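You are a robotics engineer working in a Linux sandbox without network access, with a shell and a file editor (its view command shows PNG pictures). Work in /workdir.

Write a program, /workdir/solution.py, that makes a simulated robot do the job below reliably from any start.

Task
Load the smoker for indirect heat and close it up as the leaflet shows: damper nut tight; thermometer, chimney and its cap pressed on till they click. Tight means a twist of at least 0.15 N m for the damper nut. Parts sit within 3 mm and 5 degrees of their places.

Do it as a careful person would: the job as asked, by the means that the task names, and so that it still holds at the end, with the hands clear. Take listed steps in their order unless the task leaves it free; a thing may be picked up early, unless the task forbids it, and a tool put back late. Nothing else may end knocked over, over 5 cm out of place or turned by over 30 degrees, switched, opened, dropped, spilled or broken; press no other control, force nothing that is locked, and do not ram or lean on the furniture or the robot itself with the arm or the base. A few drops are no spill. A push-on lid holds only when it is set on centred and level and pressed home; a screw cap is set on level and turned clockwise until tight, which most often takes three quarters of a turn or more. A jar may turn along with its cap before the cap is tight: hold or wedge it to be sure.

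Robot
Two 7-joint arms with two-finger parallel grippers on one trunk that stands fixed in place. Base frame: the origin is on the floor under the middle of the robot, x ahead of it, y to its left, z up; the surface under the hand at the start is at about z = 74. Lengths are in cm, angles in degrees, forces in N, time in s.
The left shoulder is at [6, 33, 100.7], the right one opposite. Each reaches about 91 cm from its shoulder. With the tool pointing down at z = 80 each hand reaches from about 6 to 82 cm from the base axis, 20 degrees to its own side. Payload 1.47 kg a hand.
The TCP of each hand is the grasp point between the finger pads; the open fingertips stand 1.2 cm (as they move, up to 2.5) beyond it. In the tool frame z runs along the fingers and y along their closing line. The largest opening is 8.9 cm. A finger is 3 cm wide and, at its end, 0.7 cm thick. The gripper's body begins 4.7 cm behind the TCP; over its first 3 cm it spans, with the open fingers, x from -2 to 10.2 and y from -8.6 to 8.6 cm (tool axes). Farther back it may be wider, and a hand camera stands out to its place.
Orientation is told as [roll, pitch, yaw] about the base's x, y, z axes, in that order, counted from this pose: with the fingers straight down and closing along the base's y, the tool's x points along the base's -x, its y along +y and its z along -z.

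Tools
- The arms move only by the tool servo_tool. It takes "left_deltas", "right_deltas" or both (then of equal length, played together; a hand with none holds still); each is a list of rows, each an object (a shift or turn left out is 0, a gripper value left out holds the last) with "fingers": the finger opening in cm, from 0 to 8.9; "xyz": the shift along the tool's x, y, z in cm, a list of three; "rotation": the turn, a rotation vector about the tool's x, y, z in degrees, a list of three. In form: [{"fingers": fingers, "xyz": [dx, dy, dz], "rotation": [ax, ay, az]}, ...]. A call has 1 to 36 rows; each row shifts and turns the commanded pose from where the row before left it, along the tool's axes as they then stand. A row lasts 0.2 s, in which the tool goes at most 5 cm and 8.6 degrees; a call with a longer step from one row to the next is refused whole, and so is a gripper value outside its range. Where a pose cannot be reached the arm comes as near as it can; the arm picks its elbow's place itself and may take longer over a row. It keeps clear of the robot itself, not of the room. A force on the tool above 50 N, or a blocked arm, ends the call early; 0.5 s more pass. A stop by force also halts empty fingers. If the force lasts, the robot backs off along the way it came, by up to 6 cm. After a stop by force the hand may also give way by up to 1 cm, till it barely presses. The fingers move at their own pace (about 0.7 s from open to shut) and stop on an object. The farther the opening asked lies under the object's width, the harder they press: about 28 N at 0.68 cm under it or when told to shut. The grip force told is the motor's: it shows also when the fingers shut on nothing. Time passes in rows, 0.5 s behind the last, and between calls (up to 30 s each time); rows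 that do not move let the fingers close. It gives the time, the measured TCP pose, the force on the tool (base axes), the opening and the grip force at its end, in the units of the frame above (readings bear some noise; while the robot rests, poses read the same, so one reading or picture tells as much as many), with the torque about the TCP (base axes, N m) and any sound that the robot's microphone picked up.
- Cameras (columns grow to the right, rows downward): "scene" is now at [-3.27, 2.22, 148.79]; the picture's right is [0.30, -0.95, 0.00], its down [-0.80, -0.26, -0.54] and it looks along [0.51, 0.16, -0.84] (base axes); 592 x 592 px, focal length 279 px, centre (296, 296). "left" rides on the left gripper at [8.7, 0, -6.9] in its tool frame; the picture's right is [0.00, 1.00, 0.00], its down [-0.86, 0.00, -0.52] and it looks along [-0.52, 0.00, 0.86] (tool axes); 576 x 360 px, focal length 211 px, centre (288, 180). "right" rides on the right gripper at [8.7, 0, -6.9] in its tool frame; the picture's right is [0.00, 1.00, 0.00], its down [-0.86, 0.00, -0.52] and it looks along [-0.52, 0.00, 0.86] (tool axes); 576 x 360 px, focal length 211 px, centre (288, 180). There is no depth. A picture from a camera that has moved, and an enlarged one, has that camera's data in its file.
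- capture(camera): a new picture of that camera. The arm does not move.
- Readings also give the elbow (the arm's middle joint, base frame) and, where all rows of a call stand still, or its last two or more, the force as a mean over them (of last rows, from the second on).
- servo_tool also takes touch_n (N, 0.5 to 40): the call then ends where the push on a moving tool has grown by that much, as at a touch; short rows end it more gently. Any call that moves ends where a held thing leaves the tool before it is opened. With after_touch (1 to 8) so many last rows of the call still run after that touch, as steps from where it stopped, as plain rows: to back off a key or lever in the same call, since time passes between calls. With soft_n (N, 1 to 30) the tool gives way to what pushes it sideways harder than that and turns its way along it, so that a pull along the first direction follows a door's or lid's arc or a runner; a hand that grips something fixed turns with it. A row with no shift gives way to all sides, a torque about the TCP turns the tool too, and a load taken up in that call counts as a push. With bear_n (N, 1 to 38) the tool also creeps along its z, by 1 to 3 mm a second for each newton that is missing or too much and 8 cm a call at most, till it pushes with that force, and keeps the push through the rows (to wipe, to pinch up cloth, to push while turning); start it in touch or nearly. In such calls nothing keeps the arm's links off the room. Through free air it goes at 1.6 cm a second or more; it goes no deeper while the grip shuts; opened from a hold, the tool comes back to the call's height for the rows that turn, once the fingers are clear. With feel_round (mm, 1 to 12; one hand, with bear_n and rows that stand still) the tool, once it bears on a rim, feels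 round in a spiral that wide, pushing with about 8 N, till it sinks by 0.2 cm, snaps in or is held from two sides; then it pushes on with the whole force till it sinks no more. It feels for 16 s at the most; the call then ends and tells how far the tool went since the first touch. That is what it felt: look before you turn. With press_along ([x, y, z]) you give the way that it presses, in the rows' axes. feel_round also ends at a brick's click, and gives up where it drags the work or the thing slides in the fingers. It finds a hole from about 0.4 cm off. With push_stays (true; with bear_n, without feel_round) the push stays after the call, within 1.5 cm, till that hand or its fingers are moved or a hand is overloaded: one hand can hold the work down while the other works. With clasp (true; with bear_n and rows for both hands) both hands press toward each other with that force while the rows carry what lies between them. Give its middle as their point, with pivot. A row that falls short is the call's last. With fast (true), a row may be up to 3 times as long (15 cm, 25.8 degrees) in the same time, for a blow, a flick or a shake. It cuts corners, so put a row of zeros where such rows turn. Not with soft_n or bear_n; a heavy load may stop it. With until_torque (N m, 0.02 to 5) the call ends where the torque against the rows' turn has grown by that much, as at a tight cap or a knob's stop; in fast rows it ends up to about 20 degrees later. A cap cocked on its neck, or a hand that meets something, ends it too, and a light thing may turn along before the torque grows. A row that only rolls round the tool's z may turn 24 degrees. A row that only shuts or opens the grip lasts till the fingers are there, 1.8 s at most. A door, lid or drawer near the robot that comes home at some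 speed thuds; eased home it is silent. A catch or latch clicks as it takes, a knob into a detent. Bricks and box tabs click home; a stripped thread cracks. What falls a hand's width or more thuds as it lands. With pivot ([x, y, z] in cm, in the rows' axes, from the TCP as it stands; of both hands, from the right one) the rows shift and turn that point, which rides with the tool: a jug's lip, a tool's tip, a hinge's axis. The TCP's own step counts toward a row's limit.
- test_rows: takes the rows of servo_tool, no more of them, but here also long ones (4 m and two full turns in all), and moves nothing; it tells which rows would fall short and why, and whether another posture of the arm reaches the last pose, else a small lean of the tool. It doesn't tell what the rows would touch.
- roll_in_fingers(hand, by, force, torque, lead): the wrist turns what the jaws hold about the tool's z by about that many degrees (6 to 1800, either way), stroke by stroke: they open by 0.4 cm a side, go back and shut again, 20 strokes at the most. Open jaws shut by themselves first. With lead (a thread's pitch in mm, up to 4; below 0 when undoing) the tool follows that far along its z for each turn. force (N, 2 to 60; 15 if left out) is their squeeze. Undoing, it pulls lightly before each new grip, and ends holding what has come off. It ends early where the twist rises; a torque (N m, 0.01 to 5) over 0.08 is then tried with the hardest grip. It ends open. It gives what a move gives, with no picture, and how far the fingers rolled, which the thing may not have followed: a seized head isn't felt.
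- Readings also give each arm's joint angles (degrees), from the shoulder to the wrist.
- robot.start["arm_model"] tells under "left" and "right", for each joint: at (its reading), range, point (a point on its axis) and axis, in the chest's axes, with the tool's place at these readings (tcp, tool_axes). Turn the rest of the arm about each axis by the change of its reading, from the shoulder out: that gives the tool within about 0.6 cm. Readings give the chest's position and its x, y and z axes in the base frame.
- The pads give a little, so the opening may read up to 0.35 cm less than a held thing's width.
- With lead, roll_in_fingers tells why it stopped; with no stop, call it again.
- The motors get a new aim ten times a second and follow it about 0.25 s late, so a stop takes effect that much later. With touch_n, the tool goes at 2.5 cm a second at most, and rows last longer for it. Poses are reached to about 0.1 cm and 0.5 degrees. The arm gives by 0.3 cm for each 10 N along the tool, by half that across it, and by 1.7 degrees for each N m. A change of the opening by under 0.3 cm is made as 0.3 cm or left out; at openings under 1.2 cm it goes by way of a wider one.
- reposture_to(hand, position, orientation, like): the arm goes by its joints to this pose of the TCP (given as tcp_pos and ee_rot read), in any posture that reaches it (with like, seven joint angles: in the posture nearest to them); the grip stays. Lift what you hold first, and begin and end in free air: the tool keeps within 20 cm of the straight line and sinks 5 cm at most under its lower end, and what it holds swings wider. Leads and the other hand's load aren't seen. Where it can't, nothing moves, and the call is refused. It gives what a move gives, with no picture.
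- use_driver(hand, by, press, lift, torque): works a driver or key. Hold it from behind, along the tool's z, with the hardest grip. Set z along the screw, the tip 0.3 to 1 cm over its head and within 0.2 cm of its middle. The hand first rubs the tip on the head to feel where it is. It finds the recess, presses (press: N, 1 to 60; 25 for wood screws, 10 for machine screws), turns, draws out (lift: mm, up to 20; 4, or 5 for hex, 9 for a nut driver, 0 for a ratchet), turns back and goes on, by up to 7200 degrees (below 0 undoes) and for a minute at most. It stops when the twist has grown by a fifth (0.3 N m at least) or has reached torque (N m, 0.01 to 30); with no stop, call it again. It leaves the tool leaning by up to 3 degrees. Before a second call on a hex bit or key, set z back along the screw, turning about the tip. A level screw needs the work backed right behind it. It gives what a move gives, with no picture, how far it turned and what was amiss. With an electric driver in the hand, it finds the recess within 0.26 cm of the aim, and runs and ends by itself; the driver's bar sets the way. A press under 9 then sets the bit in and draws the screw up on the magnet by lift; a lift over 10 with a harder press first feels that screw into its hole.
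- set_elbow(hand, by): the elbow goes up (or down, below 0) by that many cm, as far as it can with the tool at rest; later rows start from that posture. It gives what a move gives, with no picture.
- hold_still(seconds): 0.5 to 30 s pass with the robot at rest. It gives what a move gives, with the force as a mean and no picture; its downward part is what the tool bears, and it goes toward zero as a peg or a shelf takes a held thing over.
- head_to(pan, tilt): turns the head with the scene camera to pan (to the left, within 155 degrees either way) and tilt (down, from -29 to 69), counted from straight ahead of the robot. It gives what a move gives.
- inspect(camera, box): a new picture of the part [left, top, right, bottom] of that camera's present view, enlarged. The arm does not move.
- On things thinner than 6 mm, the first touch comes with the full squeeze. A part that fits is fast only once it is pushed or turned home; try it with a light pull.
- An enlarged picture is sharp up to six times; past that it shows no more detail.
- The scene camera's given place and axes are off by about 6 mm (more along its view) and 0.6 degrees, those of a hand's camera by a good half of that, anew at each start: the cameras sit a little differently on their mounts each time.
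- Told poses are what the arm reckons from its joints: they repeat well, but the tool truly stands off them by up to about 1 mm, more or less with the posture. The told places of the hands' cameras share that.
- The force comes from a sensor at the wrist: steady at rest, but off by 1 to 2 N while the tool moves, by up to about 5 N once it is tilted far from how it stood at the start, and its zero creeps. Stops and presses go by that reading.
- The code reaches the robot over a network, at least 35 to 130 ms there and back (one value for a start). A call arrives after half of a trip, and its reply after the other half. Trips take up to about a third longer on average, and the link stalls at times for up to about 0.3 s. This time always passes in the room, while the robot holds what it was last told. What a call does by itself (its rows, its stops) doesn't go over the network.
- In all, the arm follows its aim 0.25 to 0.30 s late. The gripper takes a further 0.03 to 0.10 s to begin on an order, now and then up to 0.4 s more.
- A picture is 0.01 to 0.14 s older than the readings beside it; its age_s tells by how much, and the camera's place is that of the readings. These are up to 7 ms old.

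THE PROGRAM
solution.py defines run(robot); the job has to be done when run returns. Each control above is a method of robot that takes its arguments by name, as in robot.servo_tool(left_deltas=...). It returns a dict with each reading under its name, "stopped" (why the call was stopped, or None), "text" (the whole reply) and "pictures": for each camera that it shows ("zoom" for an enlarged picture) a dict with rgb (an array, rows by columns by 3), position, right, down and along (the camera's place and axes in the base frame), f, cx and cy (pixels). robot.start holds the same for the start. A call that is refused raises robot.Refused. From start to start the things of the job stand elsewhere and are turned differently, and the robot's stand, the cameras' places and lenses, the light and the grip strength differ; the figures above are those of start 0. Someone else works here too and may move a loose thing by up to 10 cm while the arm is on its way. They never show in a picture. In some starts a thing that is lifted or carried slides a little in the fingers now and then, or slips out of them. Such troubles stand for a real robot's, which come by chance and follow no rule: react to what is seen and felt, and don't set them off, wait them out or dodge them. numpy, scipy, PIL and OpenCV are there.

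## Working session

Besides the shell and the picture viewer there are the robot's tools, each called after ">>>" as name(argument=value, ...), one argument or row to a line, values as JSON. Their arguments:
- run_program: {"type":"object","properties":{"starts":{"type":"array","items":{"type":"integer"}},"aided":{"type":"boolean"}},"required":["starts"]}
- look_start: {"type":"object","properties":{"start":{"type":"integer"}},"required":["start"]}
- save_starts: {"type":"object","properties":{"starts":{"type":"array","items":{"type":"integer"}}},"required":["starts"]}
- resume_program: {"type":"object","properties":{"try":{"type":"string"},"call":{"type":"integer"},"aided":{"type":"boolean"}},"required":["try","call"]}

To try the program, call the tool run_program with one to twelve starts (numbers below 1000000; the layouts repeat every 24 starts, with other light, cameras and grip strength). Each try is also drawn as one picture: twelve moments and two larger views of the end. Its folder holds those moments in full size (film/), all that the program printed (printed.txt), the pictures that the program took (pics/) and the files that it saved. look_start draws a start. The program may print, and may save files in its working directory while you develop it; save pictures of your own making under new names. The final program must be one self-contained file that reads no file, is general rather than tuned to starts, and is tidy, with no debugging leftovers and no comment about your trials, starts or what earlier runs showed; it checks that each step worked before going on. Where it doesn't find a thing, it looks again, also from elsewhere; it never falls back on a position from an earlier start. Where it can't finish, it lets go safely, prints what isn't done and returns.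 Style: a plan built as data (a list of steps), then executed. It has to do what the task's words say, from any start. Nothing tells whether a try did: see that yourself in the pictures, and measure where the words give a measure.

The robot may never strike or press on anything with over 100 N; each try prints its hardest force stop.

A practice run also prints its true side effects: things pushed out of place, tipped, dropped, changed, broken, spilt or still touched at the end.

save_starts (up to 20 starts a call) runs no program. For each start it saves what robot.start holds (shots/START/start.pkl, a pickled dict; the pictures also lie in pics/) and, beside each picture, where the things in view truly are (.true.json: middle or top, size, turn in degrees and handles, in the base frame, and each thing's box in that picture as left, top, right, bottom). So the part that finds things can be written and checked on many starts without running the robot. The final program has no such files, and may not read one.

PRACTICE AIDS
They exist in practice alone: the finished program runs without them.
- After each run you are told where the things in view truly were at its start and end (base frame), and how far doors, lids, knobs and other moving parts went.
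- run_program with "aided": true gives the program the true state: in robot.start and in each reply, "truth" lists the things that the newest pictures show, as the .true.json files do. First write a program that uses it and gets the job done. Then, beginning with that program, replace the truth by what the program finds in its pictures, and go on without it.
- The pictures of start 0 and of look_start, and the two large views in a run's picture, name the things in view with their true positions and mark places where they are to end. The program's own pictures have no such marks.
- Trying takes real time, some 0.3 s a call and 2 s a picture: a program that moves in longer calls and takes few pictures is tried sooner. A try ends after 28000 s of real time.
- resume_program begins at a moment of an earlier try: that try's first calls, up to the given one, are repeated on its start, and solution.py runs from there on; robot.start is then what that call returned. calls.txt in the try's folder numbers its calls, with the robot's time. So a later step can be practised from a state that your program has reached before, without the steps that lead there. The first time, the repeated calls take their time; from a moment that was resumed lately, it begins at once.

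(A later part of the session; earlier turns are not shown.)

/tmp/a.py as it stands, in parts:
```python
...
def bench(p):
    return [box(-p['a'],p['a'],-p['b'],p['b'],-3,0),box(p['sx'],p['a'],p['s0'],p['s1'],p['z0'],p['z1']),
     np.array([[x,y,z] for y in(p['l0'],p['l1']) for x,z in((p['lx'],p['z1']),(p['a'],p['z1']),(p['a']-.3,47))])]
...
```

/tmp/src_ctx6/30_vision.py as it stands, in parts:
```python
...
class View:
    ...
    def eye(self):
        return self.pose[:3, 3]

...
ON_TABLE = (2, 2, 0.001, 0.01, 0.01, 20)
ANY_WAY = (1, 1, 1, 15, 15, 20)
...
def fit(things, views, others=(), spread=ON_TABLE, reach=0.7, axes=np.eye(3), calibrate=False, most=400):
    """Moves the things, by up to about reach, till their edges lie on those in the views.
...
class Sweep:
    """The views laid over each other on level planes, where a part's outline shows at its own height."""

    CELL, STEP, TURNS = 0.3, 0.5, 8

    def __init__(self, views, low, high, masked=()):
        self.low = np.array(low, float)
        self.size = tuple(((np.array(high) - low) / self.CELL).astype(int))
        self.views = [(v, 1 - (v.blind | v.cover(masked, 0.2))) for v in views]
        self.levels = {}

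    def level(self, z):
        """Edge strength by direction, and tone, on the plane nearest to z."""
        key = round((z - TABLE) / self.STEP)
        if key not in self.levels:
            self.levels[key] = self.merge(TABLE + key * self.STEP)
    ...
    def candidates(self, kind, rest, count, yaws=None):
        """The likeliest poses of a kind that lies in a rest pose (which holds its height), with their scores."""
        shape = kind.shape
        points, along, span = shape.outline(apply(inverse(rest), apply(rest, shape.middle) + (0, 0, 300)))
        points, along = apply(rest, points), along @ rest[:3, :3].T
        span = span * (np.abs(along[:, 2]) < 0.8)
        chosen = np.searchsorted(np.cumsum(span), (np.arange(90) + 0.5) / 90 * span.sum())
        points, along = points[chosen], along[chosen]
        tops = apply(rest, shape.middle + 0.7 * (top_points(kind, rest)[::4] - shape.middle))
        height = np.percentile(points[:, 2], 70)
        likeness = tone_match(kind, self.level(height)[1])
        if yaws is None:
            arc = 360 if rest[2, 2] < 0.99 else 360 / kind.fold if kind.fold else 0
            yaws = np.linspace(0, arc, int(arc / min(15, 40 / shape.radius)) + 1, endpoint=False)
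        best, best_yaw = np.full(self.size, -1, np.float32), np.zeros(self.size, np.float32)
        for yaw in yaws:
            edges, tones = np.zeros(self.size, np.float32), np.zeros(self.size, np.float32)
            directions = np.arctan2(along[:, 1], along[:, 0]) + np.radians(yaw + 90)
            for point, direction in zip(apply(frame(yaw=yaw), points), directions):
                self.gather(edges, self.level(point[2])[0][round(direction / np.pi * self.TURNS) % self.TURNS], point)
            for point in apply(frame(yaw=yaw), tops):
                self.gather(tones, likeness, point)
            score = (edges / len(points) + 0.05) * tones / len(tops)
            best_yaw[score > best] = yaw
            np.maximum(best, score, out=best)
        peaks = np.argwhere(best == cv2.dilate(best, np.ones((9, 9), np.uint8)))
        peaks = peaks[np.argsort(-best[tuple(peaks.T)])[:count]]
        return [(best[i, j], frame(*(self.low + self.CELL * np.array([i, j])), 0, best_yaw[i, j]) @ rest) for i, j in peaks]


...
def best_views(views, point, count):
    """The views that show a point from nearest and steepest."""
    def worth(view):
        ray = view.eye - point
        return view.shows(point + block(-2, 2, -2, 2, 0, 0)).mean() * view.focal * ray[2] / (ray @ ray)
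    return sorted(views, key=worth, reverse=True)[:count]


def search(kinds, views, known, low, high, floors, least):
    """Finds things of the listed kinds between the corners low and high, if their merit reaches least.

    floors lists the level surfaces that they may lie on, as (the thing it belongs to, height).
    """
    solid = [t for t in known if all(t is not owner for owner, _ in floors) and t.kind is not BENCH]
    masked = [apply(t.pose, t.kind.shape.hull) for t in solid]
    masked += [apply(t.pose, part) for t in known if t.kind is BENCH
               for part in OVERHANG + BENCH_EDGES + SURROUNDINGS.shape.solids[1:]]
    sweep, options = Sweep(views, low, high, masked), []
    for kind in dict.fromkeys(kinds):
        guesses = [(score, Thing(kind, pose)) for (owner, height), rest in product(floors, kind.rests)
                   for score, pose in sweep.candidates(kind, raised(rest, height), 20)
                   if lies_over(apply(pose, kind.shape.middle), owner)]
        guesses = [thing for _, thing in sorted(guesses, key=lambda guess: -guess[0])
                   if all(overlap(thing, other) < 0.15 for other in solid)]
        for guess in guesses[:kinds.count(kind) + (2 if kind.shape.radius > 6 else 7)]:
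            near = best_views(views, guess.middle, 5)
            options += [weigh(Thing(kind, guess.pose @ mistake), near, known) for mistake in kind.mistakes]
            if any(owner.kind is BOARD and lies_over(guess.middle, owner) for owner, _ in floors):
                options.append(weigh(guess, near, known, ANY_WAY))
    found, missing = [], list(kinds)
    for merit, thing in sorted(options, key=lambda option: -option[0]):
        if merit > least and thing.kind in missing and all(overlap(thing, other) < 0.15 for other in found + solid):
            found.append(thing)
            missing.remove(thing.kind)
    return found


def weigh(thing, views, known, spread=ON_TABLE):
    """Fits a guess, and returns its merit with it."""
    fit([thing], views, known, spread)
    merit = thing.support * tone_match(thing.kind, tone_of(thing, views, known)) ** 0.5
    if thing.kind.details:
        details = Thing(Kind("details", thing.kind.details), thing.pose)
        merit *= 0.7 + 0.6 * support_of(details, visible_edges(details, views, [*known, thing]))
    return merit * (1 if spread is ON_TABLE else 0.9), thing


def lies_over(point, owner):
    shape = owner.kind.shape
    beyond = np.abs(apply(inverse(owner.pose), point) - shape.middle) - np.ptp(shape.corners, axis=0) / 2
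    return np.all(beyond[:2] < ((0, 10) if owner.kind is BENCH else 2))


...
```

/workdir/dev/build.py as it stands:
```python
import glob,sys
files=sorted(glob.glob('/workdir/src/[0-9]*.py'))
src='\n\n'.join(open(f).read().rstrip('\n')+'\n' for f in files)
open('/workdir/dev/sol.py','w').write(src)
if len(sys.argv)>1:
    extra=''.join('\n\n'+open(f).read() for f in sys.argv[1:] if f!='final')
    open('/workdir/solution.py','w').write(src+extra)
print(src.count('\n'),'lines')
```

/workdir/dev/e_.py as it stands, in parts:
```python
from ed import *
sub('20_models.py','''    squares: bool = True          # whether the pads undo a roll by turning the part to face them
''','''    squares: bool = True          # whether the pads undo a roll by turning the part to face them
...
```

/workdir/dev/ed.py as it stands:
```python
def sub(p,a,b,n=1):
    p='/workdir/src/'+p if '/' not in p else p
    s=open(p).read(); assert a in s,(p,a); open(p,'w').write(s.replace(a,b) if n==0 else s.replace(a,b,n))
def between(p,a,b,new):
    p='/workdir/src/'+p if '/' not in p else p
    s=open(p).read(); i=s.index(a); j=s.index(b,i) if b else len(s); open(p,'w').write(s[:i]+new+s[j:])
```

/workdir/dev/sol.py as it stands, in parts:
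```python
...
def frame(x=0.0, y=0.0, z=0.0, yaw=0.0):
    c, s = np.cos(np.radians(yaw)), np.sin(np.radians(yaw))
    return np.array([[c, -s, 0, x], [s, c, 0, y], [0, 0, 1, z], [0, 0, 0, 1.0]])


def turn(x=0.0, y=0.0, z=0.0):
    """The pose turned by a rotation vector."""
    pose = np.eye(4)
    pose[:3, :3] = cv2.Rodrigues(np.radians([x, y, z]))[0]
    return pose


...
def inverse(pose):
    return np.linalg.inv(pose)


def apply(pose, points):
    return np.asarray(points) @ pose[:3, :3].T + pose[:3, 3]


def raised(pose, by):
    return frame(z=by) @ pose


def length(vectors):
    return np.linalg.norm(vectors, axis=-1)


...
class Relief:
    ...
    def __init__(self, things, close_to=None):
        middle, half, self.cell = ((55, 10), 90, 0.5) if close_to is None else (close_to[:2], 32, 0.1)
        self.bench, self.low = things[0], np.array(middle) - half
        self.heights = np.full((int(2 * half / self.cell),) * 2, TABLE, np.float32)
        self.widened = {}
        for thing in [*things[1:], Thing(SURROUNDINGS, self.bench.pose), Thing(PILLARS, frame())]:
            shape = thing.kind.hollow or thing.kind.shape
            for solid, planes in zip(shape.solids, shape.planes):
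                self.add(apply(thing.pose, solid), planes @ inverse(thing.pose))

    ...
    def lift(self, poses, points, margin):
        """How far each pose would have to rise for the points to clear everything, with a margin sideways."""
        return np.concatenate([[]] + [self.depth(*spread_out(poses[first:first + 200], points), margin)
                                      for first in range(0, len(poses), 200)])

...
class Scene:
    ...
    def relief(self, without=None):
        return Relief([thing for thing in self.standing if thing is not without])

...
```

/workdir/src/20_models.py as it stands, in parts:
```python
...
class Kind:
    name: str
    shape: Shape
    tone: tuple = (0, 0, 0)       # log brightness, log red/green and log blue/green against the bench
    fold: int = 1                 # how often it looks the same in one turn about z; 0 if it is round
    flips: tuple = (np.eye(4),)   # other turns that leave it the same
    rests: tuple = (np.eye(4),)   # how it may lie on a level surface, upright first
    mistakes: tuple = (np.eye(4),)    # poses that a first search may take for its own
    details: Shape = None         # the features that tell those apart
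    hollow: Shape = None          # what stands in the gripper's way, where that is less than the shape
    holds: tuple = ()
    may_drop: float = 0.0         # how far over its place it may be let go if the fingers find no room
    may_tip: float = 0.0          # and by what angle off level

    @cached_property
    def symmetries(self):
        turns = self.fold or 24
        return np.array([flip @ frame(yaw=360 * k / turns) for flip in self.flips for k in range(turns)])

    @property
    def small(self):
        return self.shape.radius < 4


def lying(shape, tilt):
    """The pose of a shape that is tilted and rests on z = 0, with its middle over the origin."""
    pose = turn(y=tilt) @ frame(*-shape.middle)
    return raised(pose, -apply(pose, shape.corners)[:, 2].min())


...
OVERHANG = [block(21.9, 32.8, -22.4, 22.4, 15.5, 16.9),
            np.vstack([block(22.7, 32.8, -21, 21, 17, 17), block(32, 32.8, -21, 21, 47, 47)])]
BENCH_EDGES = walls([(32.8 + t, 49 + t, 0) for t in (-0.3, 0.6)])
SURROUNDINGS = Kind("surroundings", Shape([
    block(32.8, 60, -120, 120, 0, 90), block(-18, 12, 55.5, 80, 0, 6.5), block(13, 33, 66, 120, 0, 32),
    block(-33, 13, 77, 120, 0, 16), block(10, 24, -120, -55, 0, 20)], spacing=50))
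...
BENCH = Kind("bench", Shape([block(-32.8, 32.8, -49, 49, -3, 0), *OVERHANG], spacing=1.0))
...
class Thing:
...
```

```bash
cd /workdir/dev; cat > x3.py <<'E'
from ed import *
sub('20_models.py','''    flips: tuple = (np.eye(4),)   # other turns that leave it the same
''','''    flips: tuple = (np.eye(4),)   # other turns that leave it looking the same
    ends_differ: bool = False     # whether they matter all the same
''')
sub('20_models.py','''    may_tip: float = 0.0          # and by what angle off level

    @cached_property
    def symmetries(self):
        turns = self.fold or 24
        return np.array([flip @ frame(yaw=360 * k / turns) for flip in self.flips for k in range(turns)])
''','''    may_tip: float = 0.0          # and by what angle off level
    straddle: float = 0.0         # the opening of the fingertips that touch its top

    @cached_property
    def symmetries(self):
        turns, flips = self.fold or 24, self.flips[:1] if self.ends_differ else self.flips
        return np.array([flip @ frame(yaw=360 * k / turns) for flip in flips for k in range(turns)])

    @cached_property
    def falls(self):
        """How it may lie on uneven ground or after a fall, but for its yaw."""
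        tilts = np.arange(22.5, 91 if len(self.flips) > 1 else 181, 22.5) if self.small else (12, 25, 40)
        spins = range(0, 360 // self.fold, 45) if self.fold else (0,)
        return [lying(self.shape, 0), *(lying(self.shape, tilt, spin) for tilt, spin in product(tilts, spins))]
''')
sub('20_models.py','''def lying(shape, tilt):
    """The pose of a shape that is tilted and rests on z = 0, with its middle over the origin."""
    pose = turn(y=tilt) @ frame(*-shape.middle)''','''def lying(shape, tilt, spin=0):
    """The pose of a shape that is spun and tilted and rests on z = 0, with its middle over the origin."""
    pose = turn(y=tilt) @ frame(yaw=spin) @ frame(*-shape.middle)''')
sub('30_vision.py','''    CELL, STEP, TURNS = 0.3, 0.5, 8

    def __init__(self, views, low, high, masked=()):
        self.low = np.array(low, float)
''','''    STEP, TURNS = 0.5, 8

    def __init__(self, views, low, high, masked=(), cell=0.3):
        self.low, self.cell = np.array(low, float), cell
''')
sub('30_vision.py','self.CELL','self.cell',0)
sub('30_vision.py','min(15, 40 / shape.radius)','min(15, 133 * self.cell / shape.radius)')
sub('30_vision.py','''    masked = [apply(t.pose, t.kind.shape.hull) for t in solid]
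    masked += [apply(t.pose, part) for t in known if t.kind is BENCH
               for part in OVERHANG + BENCH_EDGES + SURROUNDINGS.shape.solids[1:]]
    sweep, options = Sweep(views, low, high, masked), []
''','''    sweep, options = Sweep(views, low, high, [apply(t.pose, t.kind.shape.hull) for t in solid] + fixtures(known[0])), []
''')
sub('30_vision.py','''def search(kinds,''','''def fixtures(bench):
    return [apply(bench.pose, solid) for solid in OVERHANG + BENCH_EDGES + SURROUNDINGS.shape.solids[1:]]


def search(kinds,''')
sub('30_vision.py','''def weigh(thing,''','''def hunt(kind, views, known, relief, low, high, heights):
    """The likeliest thing of a kind, with its merit, that lies any way on the relief with its foot at one of the heights."""
    sweep, guesses = Sweep(views, low, high, fixtures(known[0]), 0.3 if kind.shape.radius < 7 else 0.6), []
    for rest, height in product(kind.falls, heights):
        scores, poses = map(np.array, zip(*sweep.candidates(kind, raised(rest, height), 40)))
        body, spots = apply(rest, kind.shape.surface), poses @ inverse(rest)
        resting = (relief.lift(spots, body * (0.7, 0.7, 1), 0) < 0.6) & (relief.lift(spots, body, 0.5) > -0.9)
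        guesses += [(score, Thing(kind, pose)) for score, pose in zip(scores[resting], poses[resting])]
    options = []
    for _, guess in sorted(guesses, key=lambda guess: -guess[0]):
        rivals = sum(length(guess.middle - other.middle) < 2 for _, other in options)
        if len(options) < 30 and rivals < 6 and lies_over(guess.middle, known[0]):
            options.append(weigh(guess, best_views(views, guess.middle, 5), known, ANY_WAY, 1))
    options = sorted(options, key=lambda option: -option[0])[:4]
    options = [weigh(Thing(kind, thing.pose @ mistake), best_views(views, thing.middle, 5), known, ANY_WAY)
               for _, thing in options for mistake in kind.mistakes]
    clear = [option for option in options
             if relief.lift(frame(*option[1].middle)[None], np.zeros((1, 3)), 0)[0] < 0.3]
    return max(clear, key=lambda option: option[0], default=(0, None))


def weigh(thing,''')
sub('30_vision.py','''def weigh(thing, views, known, spread=ON_TABLE):
    """Fits a guess, and returns its merit with it."""
    fit([thing], views, known, spread)''','''def weigh(thing, views, known, spread=ON_TABLE, reach=0.7):
    """Fits a guess, and returns its merit with it."""
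    fit([thing], views, known, spread, reach)''')
E
python x3.py; python build.py; cd ..; grep -n -A14 "left the tool" runs/018_start24/log.txt | grep -E "refit|search|left the tool|TRUTH" | cut -c1-170;  grep -n -A14 "left the tool" runs/018_start29/log.txt | grep -E "refit|search|left the tool|TRUTH" | cut -c1-170; grep -n -A16 "left the tool" runs/017_start29/log.txt | grep -E "fit|search|left the tool|TRUTH" | cut -c1-170; grep -n "cap" runs/025_start35/log.txt | cut -c1-170 | head -20
```

```text
2293 lines
93:   c88 150s l 3  p[68.17,41.44,81.74] r[0.0,0.1,85.2] F[0.1,-0.4,0.0] T[0.06,0.01,0.02] w3.84 g0.1 J[-2,40,-8,86,6,55,-106] e120 row 3 (left hand): the held thing left
100-  refit v31,29,30 lid s0.77 n6 at[52.25 44.79 79.15] yaw -93.4 tilt 0.0 d[-0.01 -0.01 -0.  ] | truth d[-0.05 -0.01 -0.05] yaw -94.0 tilt 0
101-  search 1 least 0.55 0.3s: briquette [68.54 40.78 75.4 ] yaw 84 tilt 0 sup 0.91
106-  refit v32 briquette s0.83 n4 at[68.54 40.78 75.4 ] yaw 83.7 tilt 0.0 d[-0.  0. -0.] | truth d[ 0.04 -0.02 -0.  ] yaw -96.0 tilt 0
222:   c219 330s l 3  p[29.2,33.73,79.0] r[0.3,0.1,-165.1] F[0.1,0.3,-0.3] T[-0.05,0.0,0.01] w3.76 g0.0 J[-6,-27,6,176,6,30,9] e129 row 3 (left hand): the held thing left
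229-  refit v56,57,58 firebox s0.80 n6 at[50.49 10.65 81.44] yaw -90.0 tilt 0.0 d[ 0.01 -0.01 -0.  ] | truth d[-0.01  0.05  0.09] yaw -90.0 tilt 0
230-  refit v57,56,58 briquette s0.90 n6 at[36.78 28.04 75.4 ] yaw 0.0 tilt 0.0 d[ 0.    0.03 -0.  ] | truth d[-0.02 -0.06  0.  ] yaw -90.0 tilt 0
231-  refit v58,56,57 briquette s0.91 n6 at[36.58 18.33 75.4 ] yaw 65.8 tilt 0.0 d[-0.01 -0.    0.  ] | truth d[-0.02 -0.07  0.  ] yaw -114.0 tilt 0
232-  refit v57,58,56 lid s0.82 n6 at[52.25 44.79 79.15] yaw -93.4 tilt 0.0 d[ 0. -0. -0.] | truth d[-0.05 -0.01 -0.05] yaw -94.0 tilt 0
233-  refit v58,56,57 chimney pipe GONE s0.28 n5 at[38.3  23.2  75.95] yaw -2.0 tilt 90.0 d[0. 0. 0.]
234-  search 2 least 0.55 1.1s: briquette [29.22 33.65 75.4 ] yaw 14 tilt 0 sup 0.89
235-  search 1 least 0.43 0.7s: 
236-  search 1 least 0.33 0.7s: 
250:   c247 367s l 18  p[45.58,23.72,91.61] r[-0.4,0.0,-174.6] F[0.4,0.2,0.0] T[-0.03,0.05,0.02] w3.84 g0.1 J[-10,-9,23,135,4,54,16] e130 row 12 (left hand): the held thi
257-  refit v64,65,63 firebox s0.77 n6 at[50.49 10.64 81.44] yaw -90.0 tilt 0.0 d[-0.   -0.01 -0.  ] | truth d[-0.01  0.04  0.09] yaw -90.0 tilt 0
258-  refit v63,64,65 lid s0.79 n6 at[52.26 44.8  79.15] yaw -93.5 tilt 0.0 d[ 0.    0.01 -0.  ] | truth d[-0.04 -0.   -0.05] yaw -94.0 tilt 0
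259-  search 2 least 0.55 0.9s: 
260-  search 2 least 0.43 0.9s: chimney pipe [56.89 33.49 82.15] yaw -4 tilt 90 sup 0.56
261-  search 1 least 0.33 0.3s: briquette [29.13 16.94 75.4 ] yaw 38 tilt 0 sup 0.40
122:   c117 187s l 15  p[50.62,22.77,90.27] r[-0.3,0.2,-90.3] F[0.0,-0.1,0.2] T[0.01,0.0,0.0] w3.68 g0.0 J[25,2,-12,125,0,53,102] e130 row 15 (left hand): the held thing 
129-  refit v39,38,37 firebox s0.60 n6 at[50.52 10.71 81.44] yaw -90.0 tilt 0.0 d[-0.    0.01 -0.  ] | truth d[0.02 0.11 0.09] yaw -90.0 tilt 0
130-  refit v39,37,38 briquette s0.72 n6 at[27.97 36.3  75.4 ] yaw 7.8 tilt 0.0 d[ 0.01 -0.03 -0.  ] | truth d[-0.03 -0.   -0.  ] yaw -81.0 tilt 0
131-  refit v37,39,38 briquette s0.75 n6 at[30.79 22.24 75.4 ] yaw 83.0 tilt 0.0 d[-0.02 -0.   -0.  ] | truth d[-0.01  0.04 -0.  ] yaw -98.0 tilt 0
132-  refit v37,39,38 briquette s0.76 n6 at[29.78 28.78 75.4 ] yaw 46.0 tilt 0.0 d[-0.01 -0.01 -0.  ] | truth d[-0.02 -0.02 -0.  ] yaw 138.0 tilt 0
133-  refit v38,39,37 lid s0.74 n6 at[51.65 45.92 79.15] yaw -91.3 tilt 0.0 d[ 0.01  0.01 -0.  ] | truth d[ 0.05  0.02 -0.05] yaw -91.0 tilt 0
134-  refit v37,39,38 vent damper s0.53 n6 at[73.4  15.64 74.4 ] yaw 21.1 tilt 0.0 d[-0.02 -0.02 -0.  ] | truth d[ 0.    0.04 -0.  ] yaw 111.0 tilt 0
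135-  search 2 least 0.55 1.0s: 
136-  search 2 least 0.43 0.9s: 
377:   c370 474s l 5  p[50.55,23.38,89.28] r[0.5,-0.3,90.2] F[0.1,0.1,-0.1] T[-0.02,0.01,0.01] w3.68 g0.1 J[8,3,4,126,-1,51,-77] e130 row 5 (left hand): the held thing le
384-  refit v86,88,87 firebox s0.57 n6 at[50.52 10.69 81.44] yaw -90.1 tilt 0.0 d[-0.01 -0.01 -0.  ] | truth d[0.02 0.09 0.09] yaw -90.0 tilt 0
385-  refit v88,86,87 grease cup s0.58 n6 at[68.59 38.73 76.25] yaw 0.3 tilt 0.0 d[0.01 0.01 0.  ]
386-  refit v87,88,86 lid s0.54 n6 at[51.66 45.92 79.15] yaw -91.3 tilt 0.0 d[ 0.01  0.   -0.  ] | truth d[ 0.06  0.02 -0.05] yaw -91.0 tilt 0
387-  search 2 least 0.55 1.0s: 
388-  search 2 least 0.43 1.0s: chimney pipe [65.01 20.7  75.95] yaw -61 tilt 90 sup 0.46
389-  search 1 least 0.33 0.3s: 
104:   c114 182s l 3  p[29.67,19.42,81.69] r[-0.1,0.3,81.3] F[0.4,0.5,0.5] T[-0.08,0.05,0.0] w3.68 g0.1 J[52,-25,-26,167,-18,37,-56] e129 row 3 (left hand): the held thin
112-  fit v34,35,36 firebox sup 0.73 at[50.6  10.75 81.4 ] yaw -90.0 tilt 0.0 d[ 0.11 -0.02 -0.  ] r[-0.  -0.  -0.1] | truth d[0.1  0.15 0.05] yaw -90.0 tilt 0
113-  fit v35,36,34 hickory stick sup 0.67 at[35.57 17.51 75.2 ] yaw 170.4 tilt 0.0 d[0.06 0.02 0.  ] r[ 0.  -0.   0.3] | truth d[0.07 0.01 0.  ] yaw -10.0 tilt 0
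114-  fit v34,35,36 hickory stick sup 0.56 at[29.6 10.7 75.2] yaw 14.0 tilt 0.0 d[ 0.1   0.01 -0.  ] r[-0.   0.   0.1] | truth d[ 0.1 -0.  -0. ] yaw 14.0 tilt 0
115-  fit v35,36,34 briquette sup 0.82 at[37.27 29.45 75.4 ] yaw 0.5 tilt 0.0 d[ 0.16  0.21 -0.  ] r[-0.  -0.  -1.2] | truth d[ 0.07  0.15 -0.  ] yaw -90.0 tilt 0
116-  fit v36,34,35 briquette sup 0.82 at[27.99 36.45 75.4 ] yaw 8.6 tilt 0.0 d[ 0.09  0.13 -0.  ] r[-0.  -0.   0.9] | truth d[-0.01  0.15 -0.  ] yaw -81.0 tilt 0
117-  fit v36,34,35 briquette sup 0.83 at[29.83 28.86 75.4 ] yaw 47.3 tilt 0.0 d[ 0.12  0.12 -0.  ] r[-0.  -0.  -0.7] | truth d[ 0.03  0.06 -0.  ] yaw 138.0 tilt 0
118-  search 1 least 0.55 0.2s: briquette [31.15 19.41 75.4 ] yaw 80 tilt 0 sup 0.80
169:   c177 262s l 18  p[44.18,28.13,91.67] r[-12.3,0.4,-138.1] F[-0.5,0.2,0.7] T[-0.04,-0.09,0.0] w3.77 g0.1 J[46,-6,-34,130,-12,66,61] e130 row 11 (left hand): the held
177-  fit v49,48,50 lid sup 0.72 at[51.6  45.97 79.2 ] yaw -91.2 tilt 0.0 d[-0.04  0.08 -0.  ] r[0.  0.  0.2] | truth d[ 0.    0.07 -0.  ] yaw -91.0 tilt 0
178-  fit v48,49,50 firebox sup 0.61 at[50.48 10.75 81.4 ] yaw -90.1 tilt 0.0 d[-0.07  0.08 -0.  ] r[-0.   0.  -0.1] | truth d[-0.02  0.15  0.05] yaw -90.0 tilt 0
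179-  fit v50,48,49 hickory stick sup 0.68 at[35.47 17.49 75.2 ] yaw 170.3 tilt 0.0 d[-0.1  -0.02 -0.  ] r[-0.   0.  -0.1] | truth d[-0.03 -0.01  0.  ] yaw -10.0 tilt 0
180-  fit v48,49,50 hickory stick sup 0.56 at[29.54 10.68 75.2 ] yaw 14.1 tilt 0.0 d[-0.07 -0.01 -0.  ] r[-0.   0.   0.1] | truth d[ 0.04 -0.02 -0.  ] yaw 14.0 tilt 0
181-  fit v50,49,48 briquette sup 0.85 at[37.16 29.42 75.4 ] yaw 0.5 tilt 0.0 d[-0.11 -0.04 -0.  ] r[ 0. -0. -0.] | truth d[-0.04  0.12 -0.  ] yaw -90.0 tilt 0
182-  fit v50,49,48 grease cup sup 0.52 at[68.56 38.83 76.25] yaw 3.6 tilt 0.0 d[-0.09  0.25  0.  ] r[-0.  -0.   3.3]
183-  fit v49,48,50 briquette sup 0.85 at[31.04 19.43 75.4 ] yaw 81.3 tilt 0.0 d[-0.11  0.01 -0.  ] r[-0.  -0.   0.8] | truth d[-0.06  0.13 -0.  ] yaw -100.0 tilt 0
184-  search 1 least 0.55 0.3s: briquette [48.66 29.35 75.4 ] yaw 58 tilt 0 sup 0.69
326:   c322 458s r 13  p[35.38,20.35,91.35] r[0.0,-0.1,-179.0] F[-0.3,0.2,0.2] T[-0.04,-0.02,-0.05] w3.68 g0.1 J[78,31,-22,85,13,66,53] e123 row 7 (right hand): the held 
336-  fit v76,77,78 firebox sup 0.72 at[50.48 10.7  81.4 ] yaw -90.1 tilt 0.0 d[ 0.01 -0.04  0.  ] r[ 0.   0.  -0.1] | truth d[-0.02  0.1   0.05] yaw -90.0 tilt 0
337-  fit v78,76,77 hickory stick sup 0.63 at[35.48 17.41 75.2 ] yaw 169.7 tilt 0.0 d[ 0.01 -0.08  0.  ] r[ 0.  -0.  -0.6] | truth d[-0.02  0.01  0.  ] yaw -10.0 tilt 0
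338-  fit v78,77,76 hickory stick sup 0.68 at[29.46 10.74 75.2 ] yaw 13.7 tilt 0.0 d[-0.07  0.06  0.  ] r[ 0.   0.  -0.4] | truth d[-0.04  0.04 -0.  ] yaw 14.0 tilt 0
339-  search 1 least 0.55 0.2s: briquette [26.69 27.92 75.4 ] yaw 67 tilt 0 sup 0.76
96:== step 20 bring the chimney cap within reach call 69 t 109.3 real 208
208:bring the chimney cap within reach: the chimney cap is nowhere to be seen
209:== step 20 bring the chimney cap within reach call 141 t 220.0 real 389
321:bring the chimney cap within reach: the chimney cap is nowhere to be seen
438:== step 29 put the chimney cap in its place call 357 t 605.0 real 956
527:  search 1 least 0.33 2.1s: chimney cap [ 71.31 -39.26  75.8 ] yaw -1 tilt 0 sup 0.34
547:  fit v163,161,162,160,156 chimney cap sup 0.34 at[ 71.31 -39.25  75.8 ] yaw -1.8 tilt 0.0 d[-0.01  0.01  0.  ] r[-0. -0. -1.]
553:  freely v[168, 169, 170] 2.5s chimney cap [ 70.44 -39.35  76.15] yaw -176 tilt 66 sup 0.70 
554:  choose 0.1s chimney cap [ 70.44 -39.35  76.15] yaw -176 tilt 66 sup 0.70 None
555:  choose 0.2s chimney cap [ 70.44 -39.35  76.15] yaw -176 tilt 66 sup 0.70 right cost 4.78 open 6.5 drop 0.00 tilts 6/60/0 tip[-0.87  0.    1.85] to [48.28 28.19 74.0
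557:  refit v171 chimney cap s0.91 n4 at[ 70.45 -39.35  76.15] yaw -176.3 tilt 66.0 d[ 0.01  0.   -0.  ]
559:  refit v172 chimney cap s0.92 n5 at[ 70.45 -39.35  76.15] yaw -176.3 tilt 66.0 d[ 0.01  0.01 -0.  ]
564:  load v174 chimney cap at[-0.49  0.    1.71] s0.91 
567:  load v175 chimney cap at[-0.49  0.    1.71] s0.81 
573:  refit v176 chimney cap s0.93 n1 at[48.27 28.32 75.81] yaw -176.3 tilt 0.0 d[-0.01  0.13 -0.  ]
580:  freely v[177, 178, 179] 2.1s chimney cap [48.29 28.33 75.72] yaw -175 tilt 0 sup 0.79 
581:  choose 0.2s chimney cap [48.29 28.33 75.72] yaw -175 tilt 0 sup 0.79 left cost 0.58 open 6.5 drop 0.00 tilts 0/0/0 tip[0.   0.   1.35] to [54.59 -5.58 96.04]
583:  refit v180 chimney cap s0.86 n4 at[48.29 28.32 75.72] yaw -175.6 tilt 0.2 d[ 0.   -0.01  0.  ]
585:  refit v181 chimney cap s0.91 n5 at[48.3  28.32 75.72] yaw -175.5 tilt 0.2 d[0.01 0.   0.  ]
590:  load v183 chimney cap at[-0.01  0.    1.89] s0.94 
```

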